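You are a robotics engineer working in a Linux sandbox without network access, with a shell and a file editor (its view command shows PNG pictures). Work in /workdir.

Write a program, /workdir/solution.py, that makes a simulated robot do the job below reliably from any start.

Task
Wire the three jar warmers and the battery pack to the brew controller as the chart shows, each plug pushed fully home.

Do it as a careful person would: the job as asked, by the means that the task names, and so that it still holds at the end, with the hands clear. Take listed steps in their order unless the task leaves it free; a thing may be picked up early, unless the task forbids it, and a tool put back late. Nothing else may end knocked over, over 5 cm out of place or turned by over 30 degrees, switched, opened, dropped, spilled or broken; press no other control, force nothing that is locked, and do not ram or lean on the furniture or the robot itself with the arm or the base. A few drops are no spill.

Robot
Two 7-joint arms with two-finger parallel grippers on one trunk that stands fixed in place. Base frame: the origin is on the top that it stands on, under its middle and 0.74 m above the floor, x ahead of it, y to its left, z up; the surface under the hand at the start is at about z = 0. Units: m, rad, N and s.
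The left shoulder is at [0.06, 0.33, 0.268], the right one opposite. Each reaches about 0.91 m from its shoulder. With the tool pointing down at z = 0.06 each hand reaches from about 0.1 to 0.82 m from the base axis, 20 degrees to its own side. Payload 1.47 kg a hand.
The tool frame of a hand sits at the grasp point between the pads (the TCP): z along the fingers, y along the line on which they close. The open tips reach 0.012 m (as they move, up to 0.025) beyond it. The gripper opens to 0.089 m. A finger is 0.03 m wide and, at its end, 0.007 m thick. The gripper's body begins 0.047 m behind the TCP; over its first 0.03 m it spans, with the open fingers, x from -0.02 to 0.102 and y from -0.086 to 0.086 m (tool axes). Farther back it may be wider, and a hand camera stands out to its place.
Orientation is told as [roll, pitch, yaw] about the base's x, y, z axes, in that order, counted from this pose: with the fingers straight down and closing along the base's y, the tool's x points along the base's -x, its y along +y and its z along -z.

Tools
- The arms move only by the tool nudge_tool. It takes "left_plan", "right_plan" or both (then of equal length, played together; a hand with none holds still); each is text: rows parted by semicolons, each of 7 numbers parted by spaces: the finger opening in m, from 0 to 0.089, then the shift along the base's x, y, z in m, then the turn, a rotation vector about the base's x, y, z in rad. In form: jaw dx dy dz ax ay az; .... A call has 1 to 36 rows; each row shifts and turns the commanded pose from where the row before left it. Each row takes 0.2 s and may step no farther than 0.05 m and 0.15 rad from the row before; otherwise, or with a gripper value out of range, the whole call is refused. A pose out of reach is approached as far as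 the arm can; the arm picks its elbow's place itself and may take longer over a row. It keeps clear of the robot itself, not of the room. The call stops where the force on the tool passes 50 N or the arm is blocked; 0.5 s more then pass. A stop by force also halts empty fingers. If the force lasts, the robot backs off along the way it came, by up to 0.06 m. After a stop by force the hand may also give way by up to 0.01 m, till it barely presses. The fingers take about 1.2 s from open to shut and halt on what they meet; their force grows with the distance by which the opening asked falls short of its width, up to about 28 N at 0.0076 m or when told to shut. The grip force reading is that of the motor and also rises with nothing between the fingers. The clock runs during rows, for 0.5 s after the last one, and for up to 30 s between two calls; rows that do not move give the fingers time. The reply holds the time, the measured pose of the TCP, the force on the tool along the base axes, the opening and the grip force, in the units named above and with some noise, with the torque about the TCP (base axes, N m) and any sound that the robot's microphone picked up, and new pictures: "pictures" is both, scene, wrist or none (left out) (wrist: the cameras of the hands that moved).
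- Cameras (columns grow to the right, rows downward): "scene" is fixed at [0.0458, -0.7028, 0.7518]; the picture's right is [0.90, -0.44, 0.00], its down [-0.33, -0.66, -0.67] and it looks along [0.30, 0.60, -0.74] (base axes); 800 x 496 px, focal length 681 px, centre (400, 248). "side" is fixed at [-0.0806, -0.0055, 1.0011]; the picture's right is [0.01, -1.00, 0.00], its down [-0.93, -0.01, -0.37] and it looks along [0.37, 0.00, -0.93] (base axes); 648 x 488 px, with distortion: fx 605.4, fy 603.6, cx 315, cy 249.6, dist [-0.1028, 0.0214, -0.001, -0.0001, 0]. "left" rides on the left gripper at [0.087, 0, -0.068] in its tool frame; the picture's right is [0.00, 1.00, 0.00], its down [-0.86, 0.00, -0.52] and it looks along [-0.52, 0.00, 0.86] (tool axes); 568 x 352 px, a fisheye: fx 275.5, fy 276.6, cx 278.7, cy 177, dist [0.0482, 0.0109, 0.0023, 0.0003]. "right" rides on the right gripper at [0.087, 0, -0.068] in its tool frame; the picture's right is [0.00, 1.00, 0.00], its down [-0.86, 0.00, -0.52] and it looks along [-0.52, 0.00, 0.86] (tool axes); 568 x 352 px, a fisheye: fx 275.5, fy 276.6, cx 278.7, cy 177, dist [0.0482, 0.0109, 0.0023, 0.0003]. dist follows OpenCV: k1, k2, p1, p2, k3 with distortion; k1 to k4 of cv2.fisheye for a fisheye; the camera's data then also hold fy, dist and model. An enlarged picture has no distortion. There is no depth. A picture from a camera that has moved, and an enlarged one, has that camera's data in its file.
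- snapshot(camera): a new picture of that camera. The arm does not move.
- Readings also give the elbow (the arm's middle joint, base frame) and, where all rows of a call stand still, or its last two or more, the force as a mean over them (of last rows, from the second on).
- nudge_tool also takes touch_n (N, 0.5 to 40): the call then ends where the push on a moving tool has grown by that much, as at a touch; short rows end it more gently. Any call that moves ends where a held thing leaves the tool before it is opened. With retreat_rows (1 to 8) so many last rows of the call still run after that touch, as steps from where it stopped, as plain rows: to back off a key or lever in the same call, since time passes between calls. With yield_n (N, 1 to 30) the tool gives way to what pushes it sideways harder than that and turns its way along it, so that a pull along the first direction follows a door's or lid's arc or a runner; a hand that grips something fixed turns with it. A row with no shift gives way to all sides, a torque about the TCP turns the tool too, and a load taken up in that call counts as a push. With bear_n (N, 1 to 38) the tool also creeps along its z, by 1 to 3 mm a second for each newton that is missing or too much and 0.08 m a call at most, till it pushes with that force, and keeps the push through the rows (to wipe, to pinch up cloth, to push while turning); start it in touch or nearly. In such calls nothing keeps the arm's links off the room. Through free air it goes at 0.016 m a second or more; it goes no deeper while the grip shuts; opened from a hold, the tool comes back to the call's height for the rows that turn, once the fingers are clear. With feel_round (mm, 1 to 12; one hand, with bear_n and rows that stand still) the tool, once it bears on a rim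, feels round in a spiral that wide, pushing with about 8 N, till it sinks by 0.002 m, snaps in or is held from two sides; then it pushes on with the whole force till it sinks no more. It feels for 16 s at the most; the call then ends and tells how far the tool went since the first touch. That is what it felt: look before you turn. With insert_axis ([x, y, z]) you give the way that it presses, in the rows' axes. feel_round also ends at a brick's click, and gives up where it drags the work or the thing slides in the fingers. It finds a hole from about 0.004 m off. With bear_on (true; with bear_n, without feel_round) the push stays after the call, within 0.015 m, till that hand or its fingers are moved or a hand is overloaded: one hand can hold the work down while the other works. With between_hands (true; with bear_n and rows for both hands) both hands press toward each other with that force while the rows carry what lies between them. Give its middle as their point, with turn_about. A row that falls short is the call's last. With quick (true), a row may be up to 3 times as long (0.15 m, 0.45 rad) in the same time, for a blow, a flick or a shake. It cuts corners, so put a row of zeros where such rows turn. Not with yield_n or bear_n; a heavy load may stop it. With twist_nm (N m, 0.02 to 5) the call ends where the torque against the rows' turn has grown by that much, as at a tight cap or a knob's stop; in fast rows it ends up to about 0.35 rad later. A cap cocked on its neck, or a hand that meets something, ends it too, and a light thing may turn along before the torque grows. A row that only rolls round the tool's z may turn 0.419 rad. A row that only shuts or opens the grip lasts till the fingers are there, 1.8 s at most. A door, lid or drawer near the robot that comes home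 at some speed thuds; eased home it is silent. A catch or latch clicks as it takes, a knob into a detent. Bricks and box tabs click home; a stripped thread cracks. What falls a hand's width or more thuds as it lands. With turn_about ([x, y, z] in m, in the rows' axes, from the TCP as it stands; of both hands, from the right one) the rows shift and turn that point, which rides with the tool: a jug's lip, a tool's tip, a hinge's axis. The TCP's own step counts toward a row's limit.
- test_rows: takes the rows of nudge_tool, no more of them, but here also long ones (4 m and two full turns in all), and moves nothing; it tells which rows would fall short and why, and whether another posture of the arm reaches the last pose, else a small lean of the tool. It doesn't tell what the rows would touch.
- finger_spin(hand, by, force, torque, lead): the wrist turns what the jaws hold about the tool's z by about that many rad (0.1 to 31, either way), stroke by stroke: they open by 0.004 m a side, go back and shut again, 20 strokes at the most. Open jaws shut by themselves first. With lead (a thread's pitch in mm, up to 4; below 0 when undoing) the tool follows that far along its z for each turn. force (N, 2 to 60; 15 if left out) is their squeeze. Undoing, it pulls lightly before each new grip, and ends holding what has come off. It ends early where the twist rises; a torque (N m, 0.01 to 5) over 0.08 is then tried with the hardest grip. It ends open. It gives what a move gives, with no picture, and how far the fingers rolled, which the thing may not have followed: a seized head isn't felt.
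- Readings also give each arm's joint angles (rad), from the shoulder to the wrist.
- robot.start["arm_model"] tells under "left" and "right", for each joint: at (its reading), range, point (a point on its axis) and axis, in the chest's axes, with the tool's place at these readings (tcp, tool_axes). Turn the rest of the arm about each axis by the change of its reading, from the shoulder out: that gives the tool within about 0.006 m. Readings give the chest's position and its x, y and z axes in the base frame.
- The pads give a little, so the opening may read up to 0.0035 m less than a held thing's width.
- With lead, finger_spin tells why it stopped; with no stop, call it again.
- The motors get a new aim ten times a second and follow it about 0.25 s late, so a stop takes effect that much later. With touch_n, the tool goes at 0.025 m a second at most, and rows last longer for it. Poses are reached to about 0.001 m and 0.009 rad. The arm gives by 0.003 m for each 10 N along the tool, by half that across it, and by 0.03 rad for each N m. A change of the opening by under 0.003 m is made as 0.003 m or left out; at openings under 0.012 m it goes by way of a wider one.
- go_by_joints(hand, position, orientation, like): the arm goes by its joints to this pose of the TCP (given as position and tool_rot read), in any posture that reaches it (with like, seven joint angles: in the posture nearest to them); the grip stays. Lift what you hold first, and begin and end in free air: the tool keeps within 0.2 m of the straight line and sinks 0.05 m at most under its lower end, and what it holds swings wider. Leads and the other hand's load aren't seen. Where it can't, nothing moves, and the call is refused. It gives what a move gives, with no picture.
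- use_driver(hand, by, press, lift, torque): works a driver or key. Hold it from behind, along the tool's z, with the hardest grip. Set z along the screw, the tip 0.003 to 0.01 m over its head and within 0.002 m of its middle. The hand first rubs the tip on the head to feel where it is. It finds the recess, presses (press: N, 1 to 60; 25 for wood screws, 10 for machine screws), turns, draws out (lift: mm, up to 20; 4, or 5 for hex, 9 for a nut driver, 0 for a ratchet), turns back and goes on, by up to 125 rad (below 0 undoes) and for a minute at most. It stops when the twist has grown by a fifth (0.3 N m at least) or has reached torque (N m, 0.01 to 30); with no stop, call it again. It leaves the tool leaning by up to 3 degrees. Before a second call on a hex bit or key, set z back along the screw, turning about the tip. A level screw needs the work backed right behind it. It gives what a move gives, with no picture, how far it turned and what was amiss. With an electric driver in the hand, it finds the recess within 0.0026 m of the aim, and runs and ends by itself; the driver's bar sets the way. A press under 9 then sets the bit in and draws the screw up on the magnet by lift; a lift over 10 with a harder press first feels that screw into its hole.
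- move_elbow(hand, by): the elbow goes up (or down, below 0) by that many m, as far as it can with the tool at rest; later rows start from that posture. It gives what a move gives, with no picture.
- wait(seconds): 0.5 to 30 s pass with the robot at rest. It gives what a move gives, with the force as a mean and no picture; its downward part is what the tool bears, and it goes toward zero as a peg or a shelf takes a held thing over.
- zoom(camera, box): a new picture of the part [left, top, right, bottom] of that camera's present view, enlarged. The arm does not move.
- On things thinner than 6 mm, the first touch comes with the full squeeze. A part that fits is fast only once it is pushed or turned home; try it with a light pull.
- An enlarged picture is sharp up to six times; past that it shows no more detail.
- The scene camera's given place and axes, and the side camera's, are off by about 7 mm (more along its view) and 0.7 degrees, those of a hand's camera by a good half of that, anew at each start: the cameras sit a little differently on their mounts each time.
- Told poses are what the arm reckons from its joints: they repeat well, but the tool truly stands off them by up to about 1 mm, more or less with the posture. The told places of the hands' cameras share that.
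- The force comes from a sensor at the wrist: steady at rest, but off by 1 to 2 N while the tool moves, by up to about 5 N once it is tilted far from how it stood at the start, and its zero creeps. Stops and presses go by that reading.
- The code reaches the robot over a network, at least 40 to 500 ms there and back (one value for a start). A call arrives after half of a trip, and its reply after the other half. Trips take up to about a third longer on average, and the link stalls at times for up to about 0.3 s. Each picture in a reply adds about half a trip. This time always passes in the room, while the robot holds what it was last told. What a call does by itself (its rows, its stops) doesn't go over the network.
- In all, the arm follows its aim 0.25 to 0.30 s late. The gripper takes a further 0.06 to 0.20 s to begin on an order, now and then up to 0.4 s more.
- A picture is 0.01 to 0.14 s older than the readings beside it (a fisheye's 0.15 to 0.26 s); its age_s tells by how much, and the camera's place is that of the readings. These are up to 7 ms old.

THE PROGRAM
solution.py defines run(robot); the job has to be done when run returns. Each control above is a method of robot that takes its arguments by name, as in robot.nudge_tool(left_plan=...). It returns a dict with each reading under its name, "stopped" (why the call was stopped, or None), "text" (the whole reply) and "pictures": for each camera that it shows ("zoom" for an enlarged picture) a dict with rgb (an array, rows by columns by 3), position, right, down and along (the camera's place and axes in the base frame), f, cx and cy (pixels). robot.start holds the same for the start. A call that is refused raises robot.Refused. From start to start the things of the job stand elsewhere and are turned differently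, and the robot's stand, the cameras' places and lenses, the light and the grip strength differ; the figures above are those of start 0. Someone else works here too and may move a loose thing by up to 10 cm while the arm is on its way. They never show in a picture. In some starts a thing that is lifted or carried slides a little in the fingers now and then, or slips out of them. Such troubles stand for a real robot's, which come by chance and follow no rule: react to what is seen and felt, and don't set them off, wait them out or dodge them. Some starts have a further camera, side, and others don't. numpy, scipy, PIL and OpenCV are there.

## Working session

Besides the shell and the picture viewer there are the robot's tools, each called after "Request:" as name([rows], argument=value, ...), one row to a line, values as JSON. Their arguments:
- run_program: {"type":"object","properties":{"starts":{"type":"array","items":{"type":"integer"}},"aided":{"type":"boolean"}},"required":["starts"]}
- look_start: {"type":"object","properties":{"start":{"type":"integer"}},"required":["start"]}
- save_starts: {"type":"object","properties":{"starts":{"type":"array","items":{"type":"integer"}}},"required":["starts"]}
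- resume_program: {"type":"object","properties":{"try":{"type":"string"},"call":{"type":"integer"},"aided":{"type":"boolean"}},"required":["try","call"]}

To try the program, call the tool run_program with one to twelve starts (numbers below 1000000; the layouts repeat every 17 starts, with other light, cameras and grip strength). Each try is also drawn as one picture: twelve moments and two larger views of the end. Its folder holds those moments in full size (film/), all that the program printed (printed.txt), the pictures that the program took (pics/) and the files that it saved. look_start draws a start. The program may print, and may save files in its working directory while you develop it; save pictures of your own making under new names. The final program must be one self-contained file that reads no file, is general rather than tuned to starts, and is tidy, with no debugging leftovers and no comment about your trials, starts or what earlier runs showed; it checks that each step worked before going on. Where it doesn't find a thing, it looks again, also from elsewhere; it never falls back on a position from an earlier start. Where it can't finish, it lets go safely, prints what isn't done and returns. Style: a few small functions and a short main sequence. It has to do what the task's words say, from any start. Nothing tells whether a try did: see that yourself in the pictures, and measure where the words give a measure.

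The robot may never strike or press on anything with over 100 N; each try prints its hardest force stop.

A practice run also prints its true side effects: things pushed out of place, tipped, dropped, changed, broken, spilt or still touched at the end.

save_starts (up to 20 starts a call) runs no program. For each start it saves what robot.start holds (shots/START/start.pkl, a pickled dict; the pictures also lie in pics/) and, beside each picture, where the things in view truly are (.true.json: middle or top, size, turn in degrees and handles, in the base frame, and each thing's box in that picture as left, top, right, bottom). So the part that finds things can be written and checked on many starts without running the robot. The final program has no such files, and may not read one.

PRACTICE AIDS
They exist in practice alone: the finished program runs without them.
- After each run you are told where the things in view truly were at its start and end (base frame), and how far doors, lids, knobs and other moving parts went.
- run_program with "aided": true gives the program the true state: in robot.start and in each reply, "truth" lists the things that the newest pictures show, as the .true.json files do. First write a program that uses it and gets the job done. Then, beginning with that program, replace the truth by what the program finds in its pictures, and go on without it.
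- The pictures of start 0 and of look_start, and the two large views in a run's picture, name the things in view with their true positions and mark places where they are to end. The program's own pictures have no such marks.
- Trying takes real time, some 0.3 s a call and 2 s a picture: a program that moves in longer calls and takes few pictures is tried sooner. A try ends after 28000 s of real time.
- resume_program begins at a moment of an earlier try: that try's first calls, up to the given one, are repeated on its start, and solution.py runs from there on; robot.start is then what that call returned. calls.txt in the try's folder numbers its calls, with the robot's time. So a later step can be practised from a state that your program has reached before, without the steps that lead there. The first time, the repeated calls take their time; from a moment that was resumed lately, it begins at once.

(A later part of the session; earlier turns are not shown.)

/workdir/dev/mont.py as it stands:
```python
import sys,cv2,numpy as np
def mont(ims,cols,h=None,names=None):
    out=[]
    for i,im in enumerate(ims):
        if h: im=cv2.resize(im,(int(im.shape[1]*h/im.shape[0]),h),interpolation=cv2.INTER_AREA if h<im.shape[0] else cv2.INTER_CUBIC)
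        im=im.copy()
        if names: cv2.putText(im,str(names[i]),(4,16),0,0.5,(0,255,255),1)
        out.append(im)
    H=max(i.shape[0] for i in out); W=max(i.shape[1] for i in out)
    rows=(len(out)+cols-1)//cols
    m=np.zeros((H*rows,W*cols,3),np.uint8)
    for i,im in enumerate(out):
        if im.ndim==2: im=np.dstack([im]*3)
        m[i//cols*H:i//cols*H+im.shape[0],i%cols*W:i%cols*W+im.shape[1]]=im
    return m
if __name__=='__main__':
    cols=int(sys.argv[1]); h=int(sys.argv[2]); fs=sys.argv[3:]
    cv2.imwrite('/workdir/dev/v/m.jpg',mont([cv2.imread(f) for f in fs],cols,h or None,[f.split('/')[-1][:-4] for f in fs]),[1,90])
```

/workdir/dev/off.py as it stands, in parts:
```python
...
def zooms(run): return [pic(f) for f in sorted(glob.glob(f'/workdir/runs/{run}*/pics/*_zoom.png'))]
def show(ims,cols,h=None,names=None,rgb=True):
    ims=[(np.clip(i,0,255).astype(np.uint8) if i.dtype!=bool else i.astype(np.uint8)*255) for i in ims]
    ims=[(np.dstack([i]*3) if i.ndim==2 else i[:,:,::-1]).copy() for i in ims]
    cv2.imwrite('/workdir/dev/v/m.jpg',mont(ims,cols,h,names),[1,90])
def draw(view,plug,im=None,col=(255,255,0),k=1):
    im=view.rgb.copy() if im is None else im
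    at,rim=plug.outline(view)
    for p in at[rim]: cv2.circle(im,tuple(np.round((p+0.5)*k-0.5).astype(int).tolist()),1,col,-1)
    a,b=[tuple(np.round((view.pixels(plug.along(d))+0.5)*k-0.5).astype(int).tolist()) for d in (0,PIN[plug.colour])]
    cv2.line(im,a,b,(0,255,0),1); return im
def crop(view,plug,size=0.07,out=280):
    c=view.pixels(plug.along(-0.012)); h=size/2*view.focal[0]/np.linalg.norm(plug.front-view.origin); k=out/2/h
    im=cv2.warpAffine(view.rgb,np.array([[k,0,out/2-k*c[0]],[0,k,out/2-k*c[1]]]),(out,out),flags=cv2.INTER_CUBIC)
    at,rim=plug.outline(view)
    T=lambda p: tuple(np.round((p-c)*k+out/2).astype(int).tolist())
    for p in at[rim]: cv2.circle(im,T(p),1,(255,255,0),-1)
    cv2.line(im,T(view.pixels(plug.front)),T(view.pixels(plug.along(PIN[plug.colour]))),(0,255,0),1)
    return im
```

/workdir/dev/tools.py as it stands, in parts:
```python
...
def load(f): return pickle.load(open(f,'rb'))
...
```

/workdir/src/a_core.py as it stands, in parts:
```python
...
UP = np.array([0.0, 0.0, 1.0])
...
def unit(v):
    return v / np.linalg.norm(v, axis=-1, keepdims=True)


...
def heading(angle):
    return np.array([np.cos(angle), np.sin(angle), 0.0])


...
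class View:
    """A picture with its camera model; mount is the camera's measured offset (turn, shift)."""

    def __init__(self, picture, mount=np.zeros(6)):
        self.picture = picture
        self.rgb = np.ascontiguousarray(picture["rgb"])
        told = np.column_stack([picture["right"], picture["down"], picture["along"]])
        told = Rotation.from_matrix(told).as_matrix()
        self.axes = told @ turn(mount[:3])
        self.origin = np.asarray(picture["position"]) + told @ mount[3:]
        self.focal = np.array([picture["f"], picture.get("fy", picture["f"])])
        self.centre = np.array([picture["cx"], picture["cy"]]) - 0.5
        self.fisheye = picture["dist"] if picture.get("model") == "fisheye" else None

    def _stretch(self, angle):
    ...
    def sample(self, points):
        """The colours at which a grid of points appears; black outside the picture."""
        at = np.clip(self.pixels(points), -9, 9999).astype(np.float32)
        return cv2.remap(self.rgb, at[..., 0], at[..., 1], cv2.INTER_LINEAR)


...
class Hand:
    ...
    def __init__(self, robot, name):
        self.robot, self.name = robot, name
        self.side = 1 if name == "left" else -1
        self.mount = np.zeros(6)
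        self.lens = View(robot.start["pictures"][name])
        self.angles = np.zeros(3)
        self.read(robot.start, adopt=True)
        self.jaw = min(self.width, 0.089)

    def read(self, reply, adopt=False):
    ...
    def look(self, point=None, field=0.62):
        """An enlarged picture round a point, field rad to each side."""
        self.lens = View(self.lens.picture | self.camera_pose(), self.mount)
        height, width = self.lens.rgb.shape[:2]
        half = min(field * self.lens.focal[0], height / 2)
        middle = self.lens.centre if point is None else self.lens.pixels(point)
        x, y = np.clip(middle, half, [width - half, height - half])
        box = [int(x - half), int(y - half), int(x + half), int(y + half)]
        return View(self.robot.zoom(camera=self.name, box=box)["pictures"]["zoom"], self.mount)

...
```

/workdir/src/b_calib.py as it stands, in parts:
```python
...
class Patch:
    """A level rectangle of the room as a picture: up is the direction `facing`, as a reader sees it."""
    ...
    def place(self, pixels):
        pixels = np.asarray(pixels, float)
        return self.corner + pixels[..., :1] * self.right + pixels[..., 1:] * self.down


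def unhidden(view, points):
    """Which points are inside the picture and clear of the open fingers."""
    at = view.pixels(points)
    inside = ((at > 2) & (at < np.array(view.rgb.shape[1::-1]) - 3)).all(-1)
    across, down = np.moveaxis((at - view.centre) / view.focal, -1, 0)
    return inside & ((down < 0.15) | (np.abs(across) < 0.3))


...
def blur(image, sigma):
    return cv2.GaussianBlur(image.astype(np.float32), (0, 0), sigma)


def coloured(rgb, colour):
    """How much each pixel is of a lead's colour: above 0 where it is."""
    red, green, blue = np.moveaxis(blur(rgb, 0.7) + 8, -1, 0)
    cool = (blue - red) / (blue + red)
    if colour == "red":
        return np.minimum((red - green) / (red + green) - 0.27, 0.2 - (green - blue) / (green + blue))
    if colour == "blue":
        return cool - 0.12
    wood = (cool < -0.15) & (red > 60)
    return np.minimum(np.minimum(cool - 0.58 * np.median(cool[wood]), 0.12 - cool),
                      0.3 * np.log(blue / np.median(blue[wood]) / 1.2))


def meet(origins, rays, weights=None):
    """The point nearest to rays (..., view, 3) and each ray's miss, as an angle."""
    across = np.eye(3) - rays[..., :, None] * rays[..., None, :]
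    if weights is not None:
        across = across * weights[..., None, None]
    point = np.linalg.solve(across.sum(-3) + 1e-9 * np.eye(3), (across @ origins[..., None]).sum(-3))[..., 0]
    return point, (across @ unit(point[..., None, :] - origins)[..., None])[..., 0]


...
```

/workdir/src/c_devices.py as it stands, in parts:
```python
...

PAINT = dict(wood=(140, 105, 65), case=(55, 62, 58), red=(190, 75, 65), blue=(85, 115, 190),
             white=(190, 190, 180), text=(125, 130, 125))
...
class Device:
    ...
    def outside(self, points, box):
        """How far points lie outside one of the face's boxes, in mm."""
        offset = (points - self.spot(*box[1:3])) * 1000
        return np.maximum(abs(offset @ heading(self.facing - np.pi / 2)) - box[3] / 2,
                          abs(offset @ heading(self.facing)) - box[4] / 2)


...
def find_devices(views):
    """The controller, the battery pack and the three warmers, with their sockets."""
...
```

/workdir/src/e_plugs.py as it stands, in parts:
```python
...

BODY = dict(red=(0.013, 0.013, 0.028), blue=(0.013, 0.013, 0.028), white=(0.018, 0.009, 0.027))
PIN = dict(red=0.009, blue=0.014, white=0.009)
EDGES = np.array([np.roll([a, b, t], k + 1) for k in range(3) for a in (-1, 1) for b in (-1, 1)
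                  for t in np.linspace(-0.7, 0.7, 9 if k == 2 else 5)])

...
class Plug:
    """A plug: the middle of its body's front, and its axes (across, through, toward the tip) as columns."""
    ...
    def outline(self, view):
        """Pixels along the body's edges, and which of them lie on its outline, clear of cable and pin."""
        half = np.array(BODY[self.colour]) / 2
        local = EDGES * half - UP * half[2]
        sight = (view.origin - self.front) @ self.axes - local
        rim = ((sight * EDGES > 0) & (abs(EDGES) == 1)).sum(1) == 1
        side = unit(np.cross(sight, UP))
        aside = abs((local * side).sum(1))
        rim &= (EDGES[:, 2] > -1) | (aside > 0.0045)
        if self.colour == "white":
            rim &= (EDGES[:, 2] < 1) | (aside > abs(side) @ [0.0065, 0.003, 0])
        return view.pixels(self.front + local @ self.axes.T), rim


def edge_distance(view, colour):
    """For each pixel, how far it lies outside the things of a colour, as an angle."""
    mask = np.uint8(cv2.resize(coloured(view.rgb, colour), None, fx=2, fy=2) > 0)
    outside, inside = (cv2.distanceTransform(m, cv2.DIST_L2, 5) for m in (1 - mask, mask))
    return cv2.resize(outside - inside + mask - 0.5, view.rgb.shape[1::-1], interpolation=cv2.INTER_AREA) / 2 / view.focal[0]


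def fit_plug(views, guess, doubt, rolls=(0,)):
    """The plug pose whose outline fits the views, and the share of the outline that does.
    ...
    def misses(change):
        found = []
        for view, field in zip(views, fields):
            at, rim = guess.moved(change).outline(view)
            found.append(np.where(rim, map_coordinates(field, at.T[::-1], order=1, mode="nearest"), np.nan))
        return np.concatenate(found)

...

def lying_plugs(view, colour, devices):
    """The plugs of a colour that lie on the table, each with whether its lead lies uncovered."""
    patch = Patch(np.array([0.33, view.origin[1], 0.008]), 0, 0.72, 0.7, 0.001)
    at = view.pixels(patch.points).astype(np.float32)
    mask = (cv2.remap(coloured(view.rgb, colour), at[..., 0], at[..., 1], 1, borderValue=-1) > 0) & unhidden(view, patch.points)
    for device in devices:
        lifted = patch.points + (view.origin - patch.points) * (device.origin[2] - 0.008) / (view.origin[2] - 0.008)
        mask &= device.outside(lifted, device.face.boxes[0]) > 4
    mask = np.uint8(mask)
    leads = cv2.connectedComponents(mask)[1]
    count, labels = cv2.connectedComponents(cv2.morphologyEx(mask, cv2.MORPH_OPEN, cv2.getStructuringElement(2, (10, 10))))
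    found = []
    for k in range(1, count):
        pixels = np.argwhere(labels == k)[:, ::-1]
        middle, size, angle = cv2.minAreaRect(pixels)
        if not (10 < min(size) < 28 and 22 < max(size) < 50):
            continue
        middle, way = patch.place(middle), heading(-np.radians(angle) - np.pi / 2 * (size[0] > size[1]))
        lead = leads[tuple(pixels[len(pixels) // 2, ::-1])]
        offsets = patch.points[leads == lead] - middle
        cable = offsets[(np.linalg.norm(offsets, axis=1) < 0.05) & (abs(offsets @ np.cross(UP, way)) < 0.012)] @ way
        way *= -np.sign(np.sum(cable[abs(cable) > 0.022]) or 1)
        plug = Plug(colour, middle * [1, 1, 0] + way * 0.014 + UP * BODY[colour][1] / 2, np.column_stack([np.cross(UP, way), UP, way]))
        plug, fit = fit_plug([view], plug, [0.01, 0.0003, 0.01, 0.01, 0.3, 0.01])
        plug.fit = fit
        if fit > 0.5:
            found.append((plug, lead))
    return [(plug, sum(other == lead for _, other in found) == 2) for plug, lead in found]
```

View /workdir/dev/v/m.jpg

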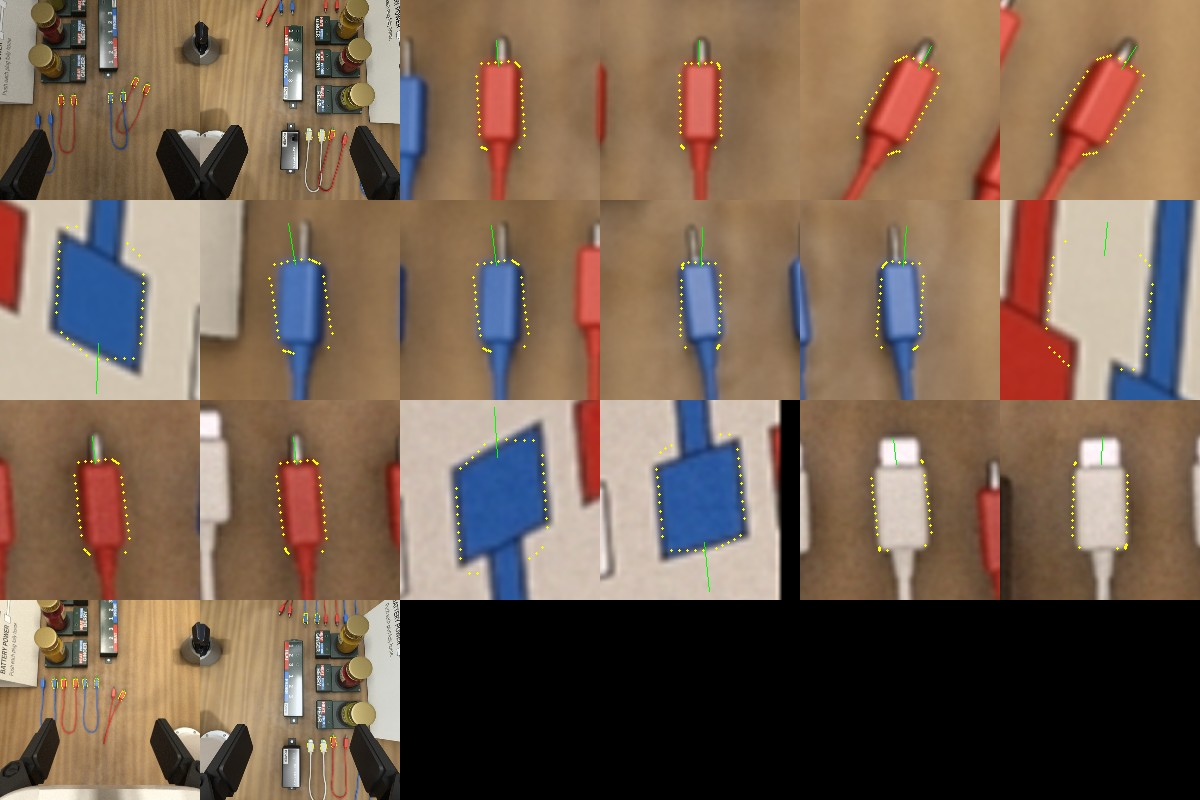

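```bash
cd /workdir && ls runs/00[2-5]*/pics/*.png | tr '\n' ' '; python dev/mont.py 8 170 $(ls runs/00[2-5]*/pics/*zoom.png | head -48)
```

```text
runs/002_start0/pics/000_left.png runs/002_start0/pics/000_right.png runs/002_start0/pics/000_scene.png runs/002_start0/pics/000_side.png runs/002_start0/pics/003_right.png runs/002_start0/pics/004_zoom.png runs/002_start0/pics/005_zoom.png runs/002_start0/pics/007_zoom.png runs/002_start0/pics/008_zoom.png runs/002_start0/pics/010_right.png runs/002_start0/pics/012_zoom.png runs/002_start0/pics/013_zoom.png runs/002_start0/pics/014_zoom.png runs/002_start0/pics/020_left.png runs/002_start0/pics/022_left.png runs/002_start0/pics/023_scene.png runs/002_start0/pics/024_zoom.png runs/002_start0/pics/025_zoom.png runs/003_start0/pics/000_left.png runs/003_start0/pics/000_right.png runs/003_start0/pics/000_scene.png runs/003_start0/pics/000_side.png runs/003_start0/pics/018_right.png runs/003_start0/pics/022_zoom.png runs/003_start0/pics/023_right.png runs/003_start0/pics/025_zoom.png runs/003_start0/pics/028_right.png runs/003_start0/pics/029_zoom.png runs/003_start0/pics/030_zoom.png runs/003_start0/pics/033_zoom.png runs/003_start0/pics/035_zoom.png runs/003_start0/pics/036_right.png runs/003_start0/pics/037_zoom.png runs/003_start0/pics/042_zoom.png runs/003_start0/pics/043_zoom.png runs/003_start0/pics/048_zoom.png runs/003_start0/pics/049_zoom.png runs/004_start0/pics/000_left.png runs/004_start0/pics/000_right.png runs/004_start0/pics/000_scene.png runs/004_start0/pics/000_side.png runs/004_start0/pics/009_left.png runs/005_start0/pics/000_left.png runs/005_start0/pics/000_right.png runs/005_start0/pics/000_scene.png runs/005_start0/pics/000_side.png runs/005_start0/pics/009_left.png runs/005_start0/pics/010_left.png runs/005_start0/pics/011_left.png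 runs/005_start0/pics/012_left.png runs/005_start0/pics/013_left.png runs/005_start0/pics/016_left.png runs/005_start0/pics/018_left.png runs/005_start0/pics/021_left.png runs/005_start0/pics/023_scene.png runs/005_start0/pics/025_left.png runs/005_start0/pics/028_left.png runs/005_start0/pics/030_left.png runs/005_start0/pics/032_scene.png runs/005_start0/pics/034_left.png runs/005_start0/pics/036_left.png runs/005_start0/pics/039_left.png runs/005_start0/pics/041_scene.png runs/005_start0/pics/047_zoom.png 
```

View /workdir/dev/v/m.jpg

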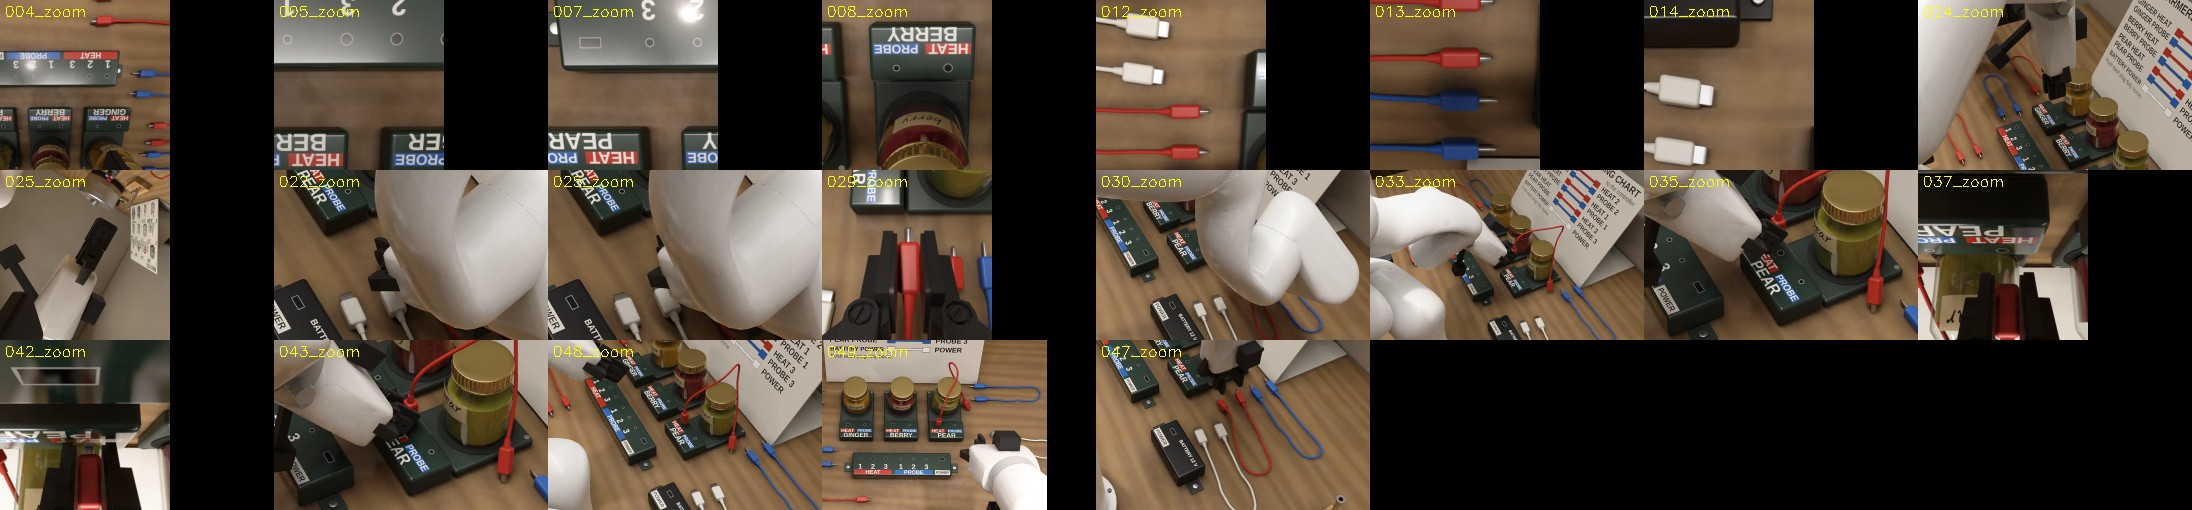

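```bash
cd /workdir && python dev/mont.py 3 480 runs/002_start0/pics/013_zoom.png runs/002_start0/pics/014_zoom.png runs/003_start0/pics/029_zoom.png runs/003_start0/pics/042_zoom.png runs/003_start0/pics/043_zoom.png runs/002_start0/pics/025_zoom.png
```

```text
(no output)
```

View /workdir/dev/v/m.jpg

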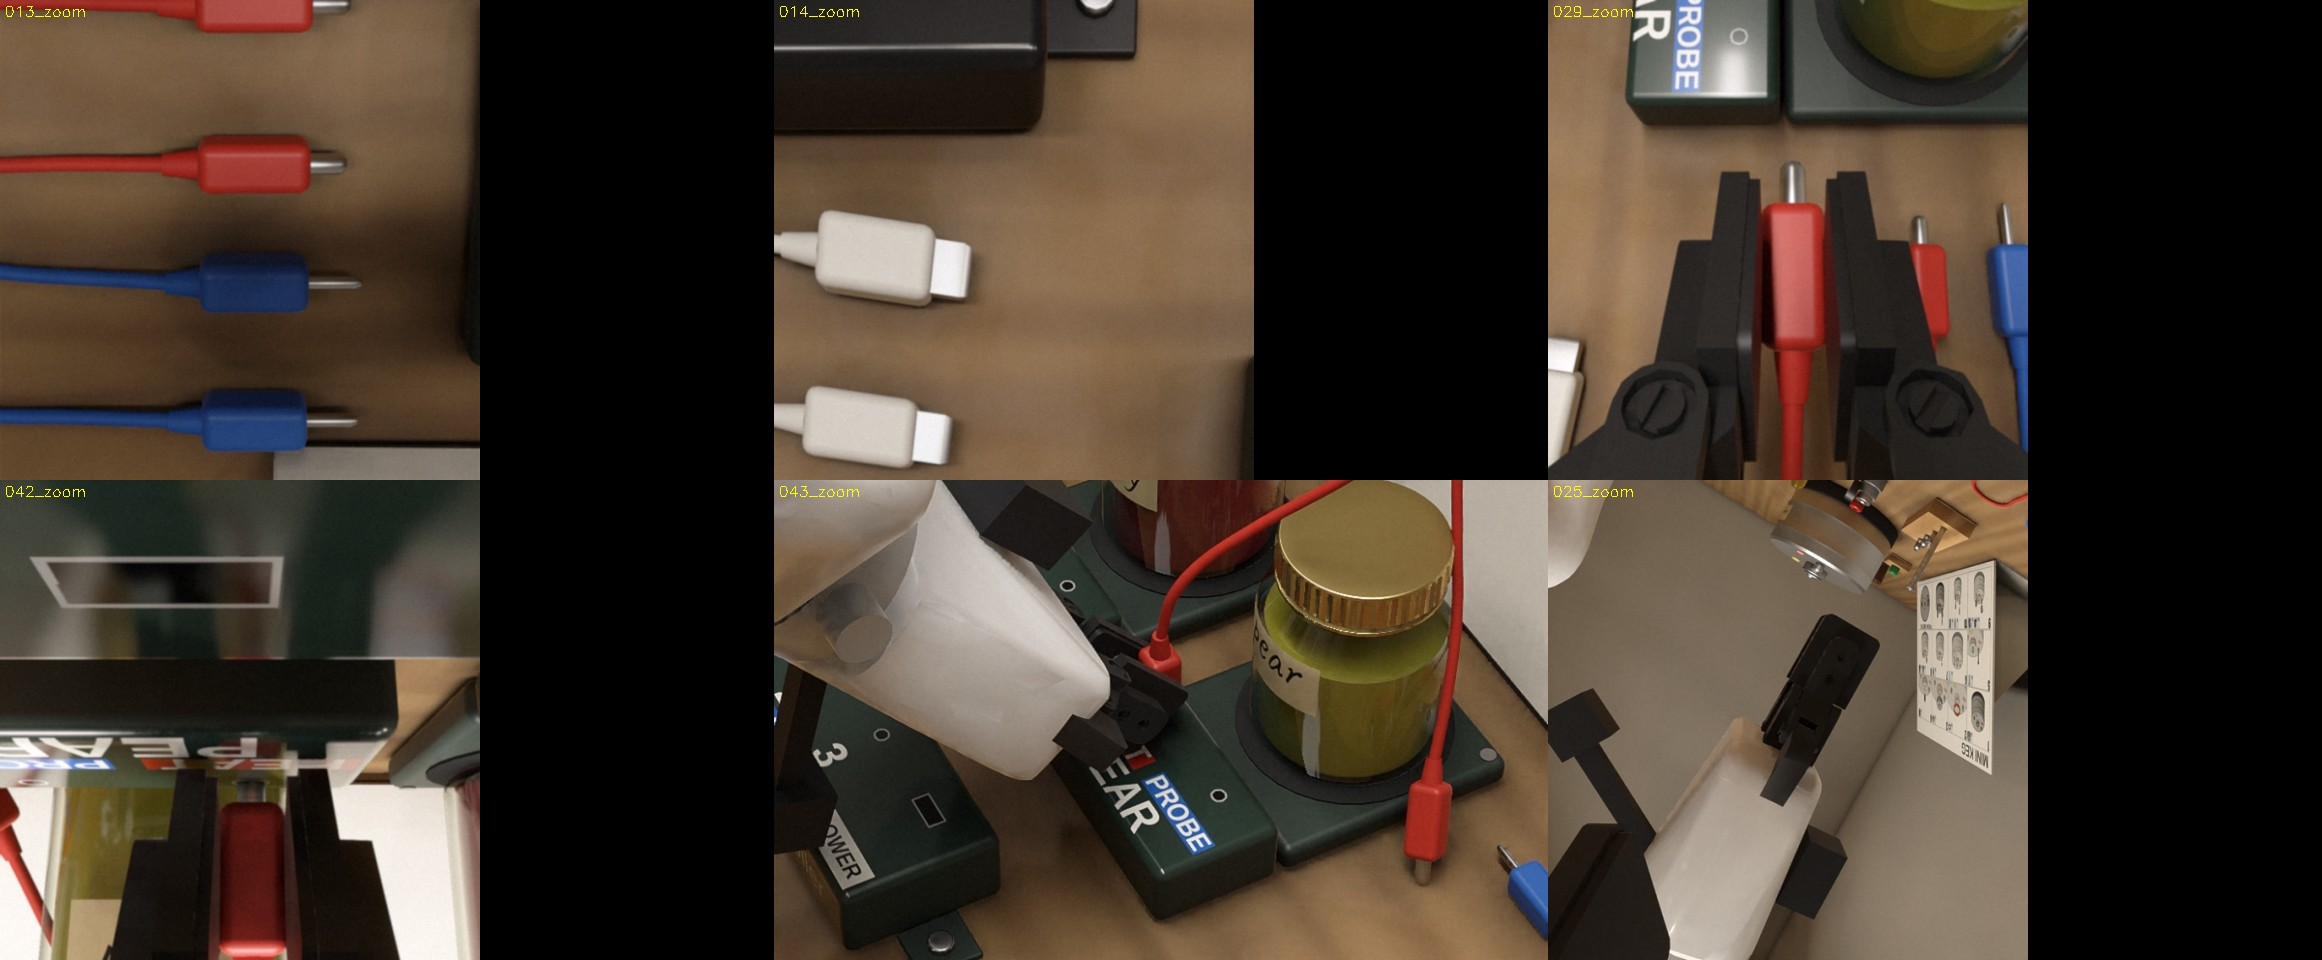

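```bash
cd /workdir && python - <<'E'
s=open('/workdir/src/a_core.py').read()
s=s.replace('''    """A picture with its camera model; mount is the camera's measured offset (turn, shift)."""

    def __init__(self, picture, mount=np.zeros(6)):
        self.picture = picture
        self.rgb = np.ascontiguousarray(picture["rgb"])
''','''    """A picture with its camera model, corrected by the camera's mount (turn, shift) and colour gain."""

    def __init__(self, picture, mount=np.zeros(6), gain=np.ones(3)):
        self.picture = picture
        self.rgb = np.float32(picture["rgb"] * gain)
''')
s=s.replace("self.mount = np.zeros(6)\n","self.mount, self.gain = np.zeros(6), np.ones(3)\n")
s=s.replace('["pictures"]["zoom"], self.mount)','["pictures"]["zoom"], self.mount, self.gain)')
open('/workdir/src/a_core.py','w').write(s)
s=open('/workdir/src/b_calib.py').read()
a=s.index("def coloured"); b=s.index("def meet")
s=s[:a]+'''def coloured(rgb, colour):
    """How much each pixel is of a lead's colour or of the table's: above 0 where it is."""
    red, green, blue = np.moveaxis(blur(rgb, 0.7) + 8, -1, 0)
    cool, ruddy = (blue - red) / (blue + red), (red - green) / (red + green)
    tests = dict(red=(ruddy - 0.25, 0.2 - (green - blue) / (green + blue)), blue=(cool - 0.08,),
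                 white=(cool + 0.15, 0.12 - cool, 0.3 * np.log(blue / 95)),
                 wood=(-0.15 - cool, 0.25 - ruddy, 0.3 * np.log(red / 50)))
    return np.min(tests[colour], 0)


def balance(views):
    """The gain that gives the table top its usual colour in a camera's views."""
    points = Patch(np.array([0.2, 0, 0]), 0, 0.4, 0.9, 0.01).points
    return np.array(PAINT["wood"]) / np.median(np.vstack([view.sample(points)[unhidden(view, points)] for view in views]), 0)


'''+s[b:]
open('/workdir/src/b_calib.py','w').write(s)
s=open('/workdir/src/e_plugs.py').read()
s=s.replace("half = np.array(BODY[self.colour]) / 2\n        local = EDGES * half - UP * half[2]","half = np.array(BODY[self.colour]) / 2\n        local = EDGES * (half - ROUNDING) - UP * half[2]")
s=s.replace("PIN = dict(","ROUNDING = 0.0025\nPIN = dict(")
s=s.replace('''        side = unit(np.cross(sight, UP))
        aside = abs((local * side).sum(1))
        rim &= (EDGES[:, 2] > -1) | (aside > 0.0045)
        if self.colour == "white":
            rim &= (EDGES[:, 2] < 1) | (aside > abs(side) @ [0.0065, 0.003, 0])
''','''        aside = abs((local * unit(np.cross(sight, UP))).sum(1))
        rim &= (EDGES[:, 2] > -1) | (aside > 0.0035)
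        rim &= (EDGES[:, 2] < 1) | (aside > 0.006) | (self.colour != "white")
''')
s=s.replace('mode="nearest"), np.nan))','mode="nearest") + ROUNDING, np.nan))')
s=s.replace("for t in np.linspace(-0.7, 0.7, 9 if k == 2 else 5)","for t in np.linspace(-0.99, 0.99, 9 if k == 2 else 4)")
a=s.index("def lying_plugs")
s=s[:a]+'''def lying_plugs(view, colour):
    """The plugs of a colour that lie on the table, each with whether its lead lies uncovered."""
    patch = Patch(np.array([0.33, view.origin[1], 0.007]), 0, 0.72, 0.7, 0.001)
    rgb, seen = view.sample(patch.points), unhidden(view, patch.points)
    mask, wood = np.uint8((coloured(rgb, colour) > 0) & seen), coloured(rgb, "wood") > 0
    leads = cv2.connectedComponents(mask)[1]
    count, blobs = cv2.connectedComponents(cv2.morphologyEx(mask, cv2.MORPH_OPEN, disc(9)))
    found = []
    for k in range(1, count):
        blob = np.uint8(blobs == k)
        middle, size, angle = cv2.minAreaRect(cv2.findNonZero(blob))
        around = cv2.dilate(blob, disc(19)) > cv2.dilate(blob, disc(5))
        if not (9 < min(size) < 28 and 21 < max(size) < 55 and wood[around].mean() > 0.45):
            continue
        middle, way = patch.place(middle), heading(-np.radians(angle) - np.pi / 2 * (size[0] > size[1]))
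        lead = leads[blob > 0][0]
        offsets = patch.points[leads == lead] - middle
        cable = offsets[(np.linalg.norm(offsets, axis=1) < 0.05) & (abs(offsets @ np.cross(UP, way)) < 0.012)] @ way
        way *= -np.sign(np.sum(cable[abs(cable) > 0.022]) or 1)
        front = middle * [1, 1, 0] + way * 0.013 + UP * BODY[colour][1] / 2
        plug, fit = fit_plug([view], Plug(colour, front, np.column_stack([np.cross(UP, way), UP, way])), ON_TABLE)
        plug.fit = fit
        if fit > 0.6:
            found.append((plug, lead))
    return [(plug, sum(other == lead for _, other in found) == 2) for plug, lead in found]
'''
s=s.replace("ROUNDING = 0.0025\n","ROUNDING = 0.0025\nON_TABLE = np.array([0.01, 0.0003, 0.01, 0.01, 0.3, 0.01])\n")
s=s.replace("def edge_distance",'''def disc(size):
    return cv2.getStructuringElement(cv2.MORPH_ELLIPSE, (size, size))


def edge_distance''')
open('/workdir/src/e_plugs.py','w').write(s)
s=open('/workdir/dev/off.py').read()
s=s.replace("im=view.rgb.copy() if","im=np.clip(view.rgb,0,255).astype(np.uint8) if").replace("cv2.warpAffine(view.rgb,","cv2.warpAffine(np.clip(view.rgb,0,255).astype(np.uint8),")
s+='''
def run7(s):
    own=np.array([0,1,0,0,0,0,1,1,0,1,0,1]); M=pickle.load(open('/workdir/dev/mounts7.pkl','rb'))[s]
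    z=zooms(f'007_start{s}')
    va=[View(p,M[o]) for p,o in zip(z,own)]
    G=[balance([v for i,v in enumerate(va) if own[i]==h and i not in(4,5)]) for h in (0,1)]
    return [View(p,M[o],G[o]) for p,o in zip(z,own)],G
'''
open('/workdir/dev/off.py','w').write(s)
E
cat > /tmp/a.py <<'E'
exec(open('/workdir/dev/off.py').read())
ims=[]; ALL=[]
for s in range(18,30):
    va,G=run7(s); txt=''
    for k in (8,9):
        txt+=' |'
        for c in BODY:
            for p,free in lying_plugs(va[k],c):
                txt+=f' {c[0]}{int(free)}:{p.fit:.2f}'; ALL.append((va[k],p))
                if s==22: ims.append(crop(va[k],p,out=200))
    print(s,np.round(G,2).tolist(),txt)
# fit the dimensions
for c in BODY:
    L=[(v,p) for v,p in ALL if p.colour==c and p.fit>0.7][::2][:16]; base=BODY[c]
    for r in (0.002,0.0028):
      for l in (0.024,0.025,0.026,0.027,0.028):
        ROUNDING=r; BODY[c]=(base[0],base[1],l); E=[]
        for v,p in L:
            q,f=fit_plug([v],p,ON_TABLE); at,rim=q.outline(v)
            m=map_coordinates(edge_distance(v,c)*np.linalg.norm(q.front-v.origin),at.T[::-1],order=1)+r
            E.append((np.median(m[rim&(abs(EDGES[:,2])<1)]),np.median(m[rim&(abs(EDGES[:,2])==1)]),np.mean(np.minimum(abs(m[rim]),0.001))))
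        print(c,r,l,(np.nanmean(E,0)*1000).round(2))
    BODY[c]=base
show(ims,7)
E
python /tmp/a.py
```

```text
18 [[1.08, 0.99, 0.85], [0.92, 0.83, 0.71]]  | r0:0.73 r0:0.87 r0:0.67 r0:0.90 b1:0.72 b1:0.63 w0:0.62 | r0:0.97
19 [[0.92, 0.88, 0.75], [0.86, 0.82, 0.72]]  | r0:0.77 r0:0.73 r0:0.77 b0:0.66 b0:0.67 | r0:1.00 b0:0.67 b0:0.70
20 [[0.97, 0.95, 0.8], [0.9, 0.89, 0.77]]  | r0:0.75 r0:0.94 b1:0.70 b1:0.70 b0:0.66 | r0:0.75 b0:0.72 w0:0.69
21 [[0.86, 0.81, 0.64], [0.95, 0.88, 0.71]]  | r0:0.84 r0:0.94 b1:0.63 b1:0.63 b0:0.63 b0:0.63 | r0:0.88 r0:0.94 b0:0.67
22 [[0.9, 0.86, 0.74], [0.88, 0.86, 0.72]]  | r0:0.78 r0:0.77 b0:0.67 b1:0.69 b1:0.63 w0:0.73 | r0:0.81 r1:0.93 r1:0.80 w1:0.77 w1:0.81
23 [[0.89, 0.88, 0.75], [0.97, 0.91, 0.78]]  | b0:0.62 b0:0.72 | r0:0.78 b0:0.63
24 [[1.13, 1.04, 0.91], [1.04, 0.98, 0.87]]  | r0:0.62 r0:0.69 b1:0.73 b1:0.70 b0:0.70 b0:0.72 w0:0.62 | r0:0.69 r0:0.66 b0:0.73
25 [[0.86, 0.79, 0.68], [0.83, 0.74, 0.62]]  | r0:0.73 r0:0.93 r0:0.77 r0:0.67 b0:0.66 b1:0.67 b1:0.72 | r0:0.80
26 [[1.04, 0.99, 0.85], [0.9, 0.88, 0.76]]  | r0:0.88 r0:0.94 b0:0.63 | b0:0.76 b0:0.80 b0:0.70 w0:0.69
27 [[0.98, 0.91, 0.81], [1.15, 1.09, 0.97]]  | r1:0.70 r1:0.83 b0:0.72 b0:0.77 b1:0.67 b1:0.67 w0:0.65 | r1:0.77 r1:0.73
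28 [[0.8, 0.74, 0.66], [0.78, 0.7, 0.57]]  | r0:0.87 r1:0.94 r0:0.77 r1:0.88 b0:0.62 b0:0.62 b0:0.66 | r0:0.90 r0:0.87 r0:0.94 b0:0.63 b0:0.69
29 [[1.0, 0.91, 0.81], [0.91, 0.86, 0.77]]  | r0:0.90 b0:0.72 b0:0.76 b1:0.75 b1:0.75 | r0:0.63 r0:1.00
red 0.002 0.024 [0.27 0.11 0.4 ]
red 0.002 0.025 [0.28 0.14 0.41]
red 0.002 0.026 [0.28 0.19 0.43]
red 0.002 0.027 [0.29 0.29 0.45]
red 0.002 0.028 [0.32 0.42 0.49]
red 0.0028 0.024 [0.12 0.05 0.31]
red 0.0028 0.025 [0.14 0.07 0.32]
red 0.0028 0.026 [0.16 0.13 0.34]
red 0.0028 0.027 [0.16 0.18 0.37]
red 0.0028 0.028 [0.17 0.22 0.4 ]
blue 0.002 0.024 [0.7  0.06 0.49]
blue 0.002 0.025 [0.69 0.1  0.5 ]
blue 0.002 0.026 [0.6  0.15 0.5 ]
blue 0.002 0.027 [0.59 0.22 0.52]
blue 0.002 0.028 [0.64 0.32 0.54]
blue 0.0028 0.024 [0.42 0.07 0.41]
blue 0.0028 0.025 [0.42 0.08 0.41]
blue 0.0028 0.026 [0.42 0.09 0.41]
blue 0.0028 0.027 [0.42 0.16 0.43]
blue 0.0028 0.028 [0.42 0.29 0.47]
white 0.002 0.024 [0.78 0.38 0.6 ]
white 0.002 0.025 [0.8  0.32 0.6 ]
white 0.002 0.026 [0.77 0.38 0.6 ]
white 0.002 0.027 [0.76 2.37 0.64]
white 0.002 0.028 [0.8  2.75 0.65]
white 0.0028 0.024 [-0.03  0.07  0.29]
white 0.0028 0.025 [-0.03  0.22  0.32]
white 0.0028 0.026 [-0.06  0.26  0.39]
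white 0.0028 0.027 [0.01 0.17 0.37]
white 0.0028 0.028 [0.05 0.28 0.41]
```

View /workdir/dev/v/m.jpg

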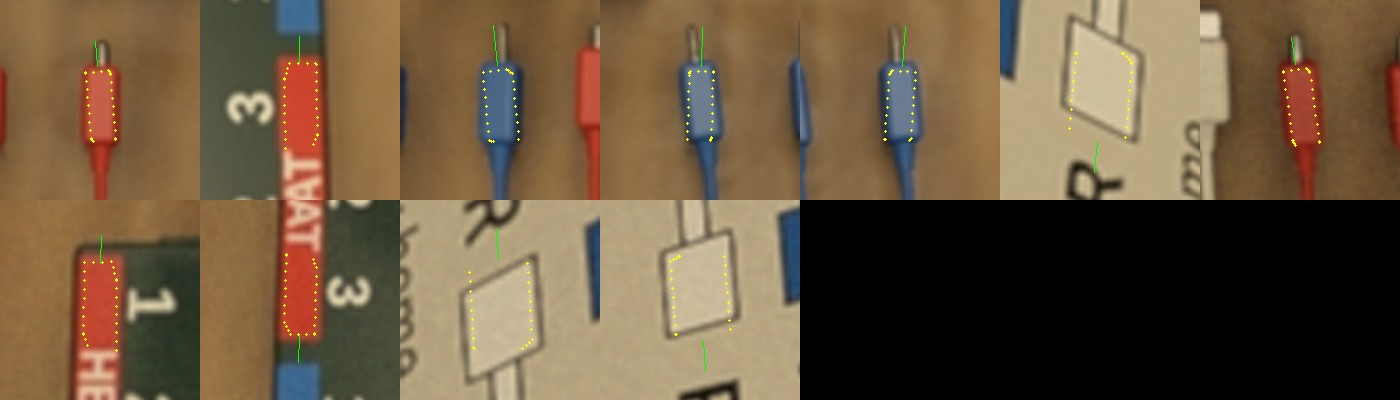

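```bash
cd /workdir && python - <<'E'
s=open('/workdir/src/e_plugs.py').read()
s=s.replace('order=1, mode="nearest")','float, order=1, mode="nearest")')
s=s.replace("def lying_plugs(view, colour):","def lying_plugs(view, colour, devices):")
s=s.replace('''    mask, wood = np.uint8(''','''    for device in devices:
        lifted = patch.points + (view.origin - patch.points) * (device.origin[2] - 0.007) / (view.origin[2] - 0.007)
        seen &= device.outside(lifted, device.face.boxes[0]) > 2
    mask, wood = np.uint8(''')
s=s.replace("(0.013, 0.013, 0.028)","(0.013, 0.013, 0.026)").replace("(0.018, 0.009, 0.027)","(0.018, 0.009, 0.026)")
open('/workdir/src/e_plugs.py','w').write(s)
s=open('/workdir/src/c_devices.py').read()
s=s.replace("wood=(140, 105, 65)","wood=(150, 120, 86)")
open('/workdir/src/c_devices.py','w').write(s)
s=open('/workdir/src/b_calib.py').read()
s=s.replace("cool + 0.15","cool + 0.135").replace("-0.15 - cool","-0.15 - cool").replace("blue / 95","blue / 115").replace("cool - 0.08","cool - 0.12")
open('/workdir/src/b_calib.py','w').write(s)
s=open('/tmp/a.py').read()
s=s.replace("va,G=run7(s); txt=''","va,G=run7(s); txt=''; ds=find_devices([x for i,x in enumerate(va) if i not in (4,5)])").replace("lying_plugs(va[k],c)","lying_plugs(va[k],c,ds)").replace("np.round(G,2).tolist(),","").replace("(0.002,0.0028)","(0.0025,0.003)").replace("(0.024,0.025,0.026,0.027,0.028)","(0.024,0.025,0.026,0.027)").replace("[::2][:16]","[::2][:10]")
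open('/tmp/a.py','w').write(s)
E
python /tmp/a.py
```

```text
18  | r0:0.86 r0:1.00 r0:1.00 r0:1.00 b1:0.91 b1:0.93 | r0:0.97 r0:0.66 w0:0.63
19  | r0:1.00 r0:1.00 r0:0.66 b0:0.86 b0:0.90 b1:0.73 b1:0.66 | r0:1.00 r0:0.81 r0:0.78 b0:0.93 b0:0.93 w0:0.73 w0:0.67
20  | r1:1.00 r1:1.00 b1:0.93 b1:0.87 b1:0.87 b1:0.80 | r1:1.00 r1:1.00 r0:0.83 r0:0.83 b0:0.91 w1:1.00 w1:1.00
21  | r1:1.00 r1:1.00 r0:0.72 b1:0.83 b1:0.80 b0:0.80 b0:0.72 | r1:1.00 r1:1.00 r0:0.69 b0:0.93 w1:1.00 w1:1.00
22  | r1:1.00 r1:1.00 r0:0.93 r0:0.72 b0:0.86 b0:0.90 b1:0.88 b1:0.77 | r1:0.97 r1:1.00 w1:0.77 w1:0.83
23  | r0:0.77 r1:0.93 r1:0.87 b0:0.93 b0:0.62 b0:0.94 | b1:0.97 b1:0.93 w0:0.63
24  | r1:1.00 r1:1.00 r1:0.87 r1:0.80 b1:0.93 b1:0.93 b0:0.77 b0:0.79 | r1:1.00 r1:1.00 b0:1.00 w1:1.00 w1:1.00
25  | r0:0.93 r0:1.00 r1:1.00 r1:1.00 b0:0.83 b0:0.86 b1:0.83 b1:0.94 | r0:1.00 w1:0.66 w1:0.67
26  | r1:1.00 r1:1.00 b0:0.79 b0:0.87 b0:0.70 b0:0.62 | r1:1.00 r1:1.00 b1:1.00 b1:0.93 w1:0.93 w1:1.00
27  | r1:0.87 r1:1.00 b0:0.97 b0:0.93 b1:0.93 b1:0.93 | r1:0.73 r1:0.97 w1:0.87 w1:0.90
28  | r0:1.00 r0:1.00 r1:1.00 r1:1.00 b0:0.93 b0:0.86 b1:0.84 b1:0.88 | r0:1.00 b0:0.80 b0:0.88 w0:0.67 w0:0.70
29  | r0:1.00 r0:0.90 b0:0.83 b0:0.86 b1:1.00 b1:0.94 | r0:0.97 w1:1.00 w1:1.00
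red 0.0025 0.024 [-0.09 -0.05  0.3 ]
red 0.0025 0.025 [-0.09 -0.05  0.3 ]
red 0.0025 0.026 [-0.08  0.    0.29]
red 0.0025 0.027 [-0.06  0.1   0.3 ]
red 0.003 0.024 [-0.16 -0.07  0.29]
red 0.003 0.025 [-0.14 -0.04  0.29]
red 0.003 0.026 [-0.15 -0.03  0.29]
red 0.003 0.027 [-0.14  0.03  0.29]
blue 0.0025 0.024 [0.4  0.07 0.39]
blue 0.0025 0.025 [0.42 0.08 0.4 ]
blue 0.0025 0.026 [0.4  0.09 0.4 ]
blue 0.0025 0.027 [0.4  0.15 0.41]
blue 0.003 0.024 [0.27 0.04 0.32]
blue 0.003 0.025 [0.28 0.05 0.32]
blue 0.003 0.026 [0.29 0.06 0.33]
blue 0.003 0.027 [0.29 0.12 0.35]
white 0.0025 0.024 [0.31 0.06 0.28]
white 0.0025 0.025 [0.31 0.08 0.28]
white 0.0025 0.026 [0.31 0.12 0.29]
white 0.0025 0.027 [0.29 0.16 0.32]
white 0.003 0.024 [0.24 0.05 0.26]
white 0.003 0.025 [0.22 0.06 0.26]
white 0.003 0.026 [0.23 0.1  0.26]
white 0.003 0.027 [0.23 0.14 0.28]
```

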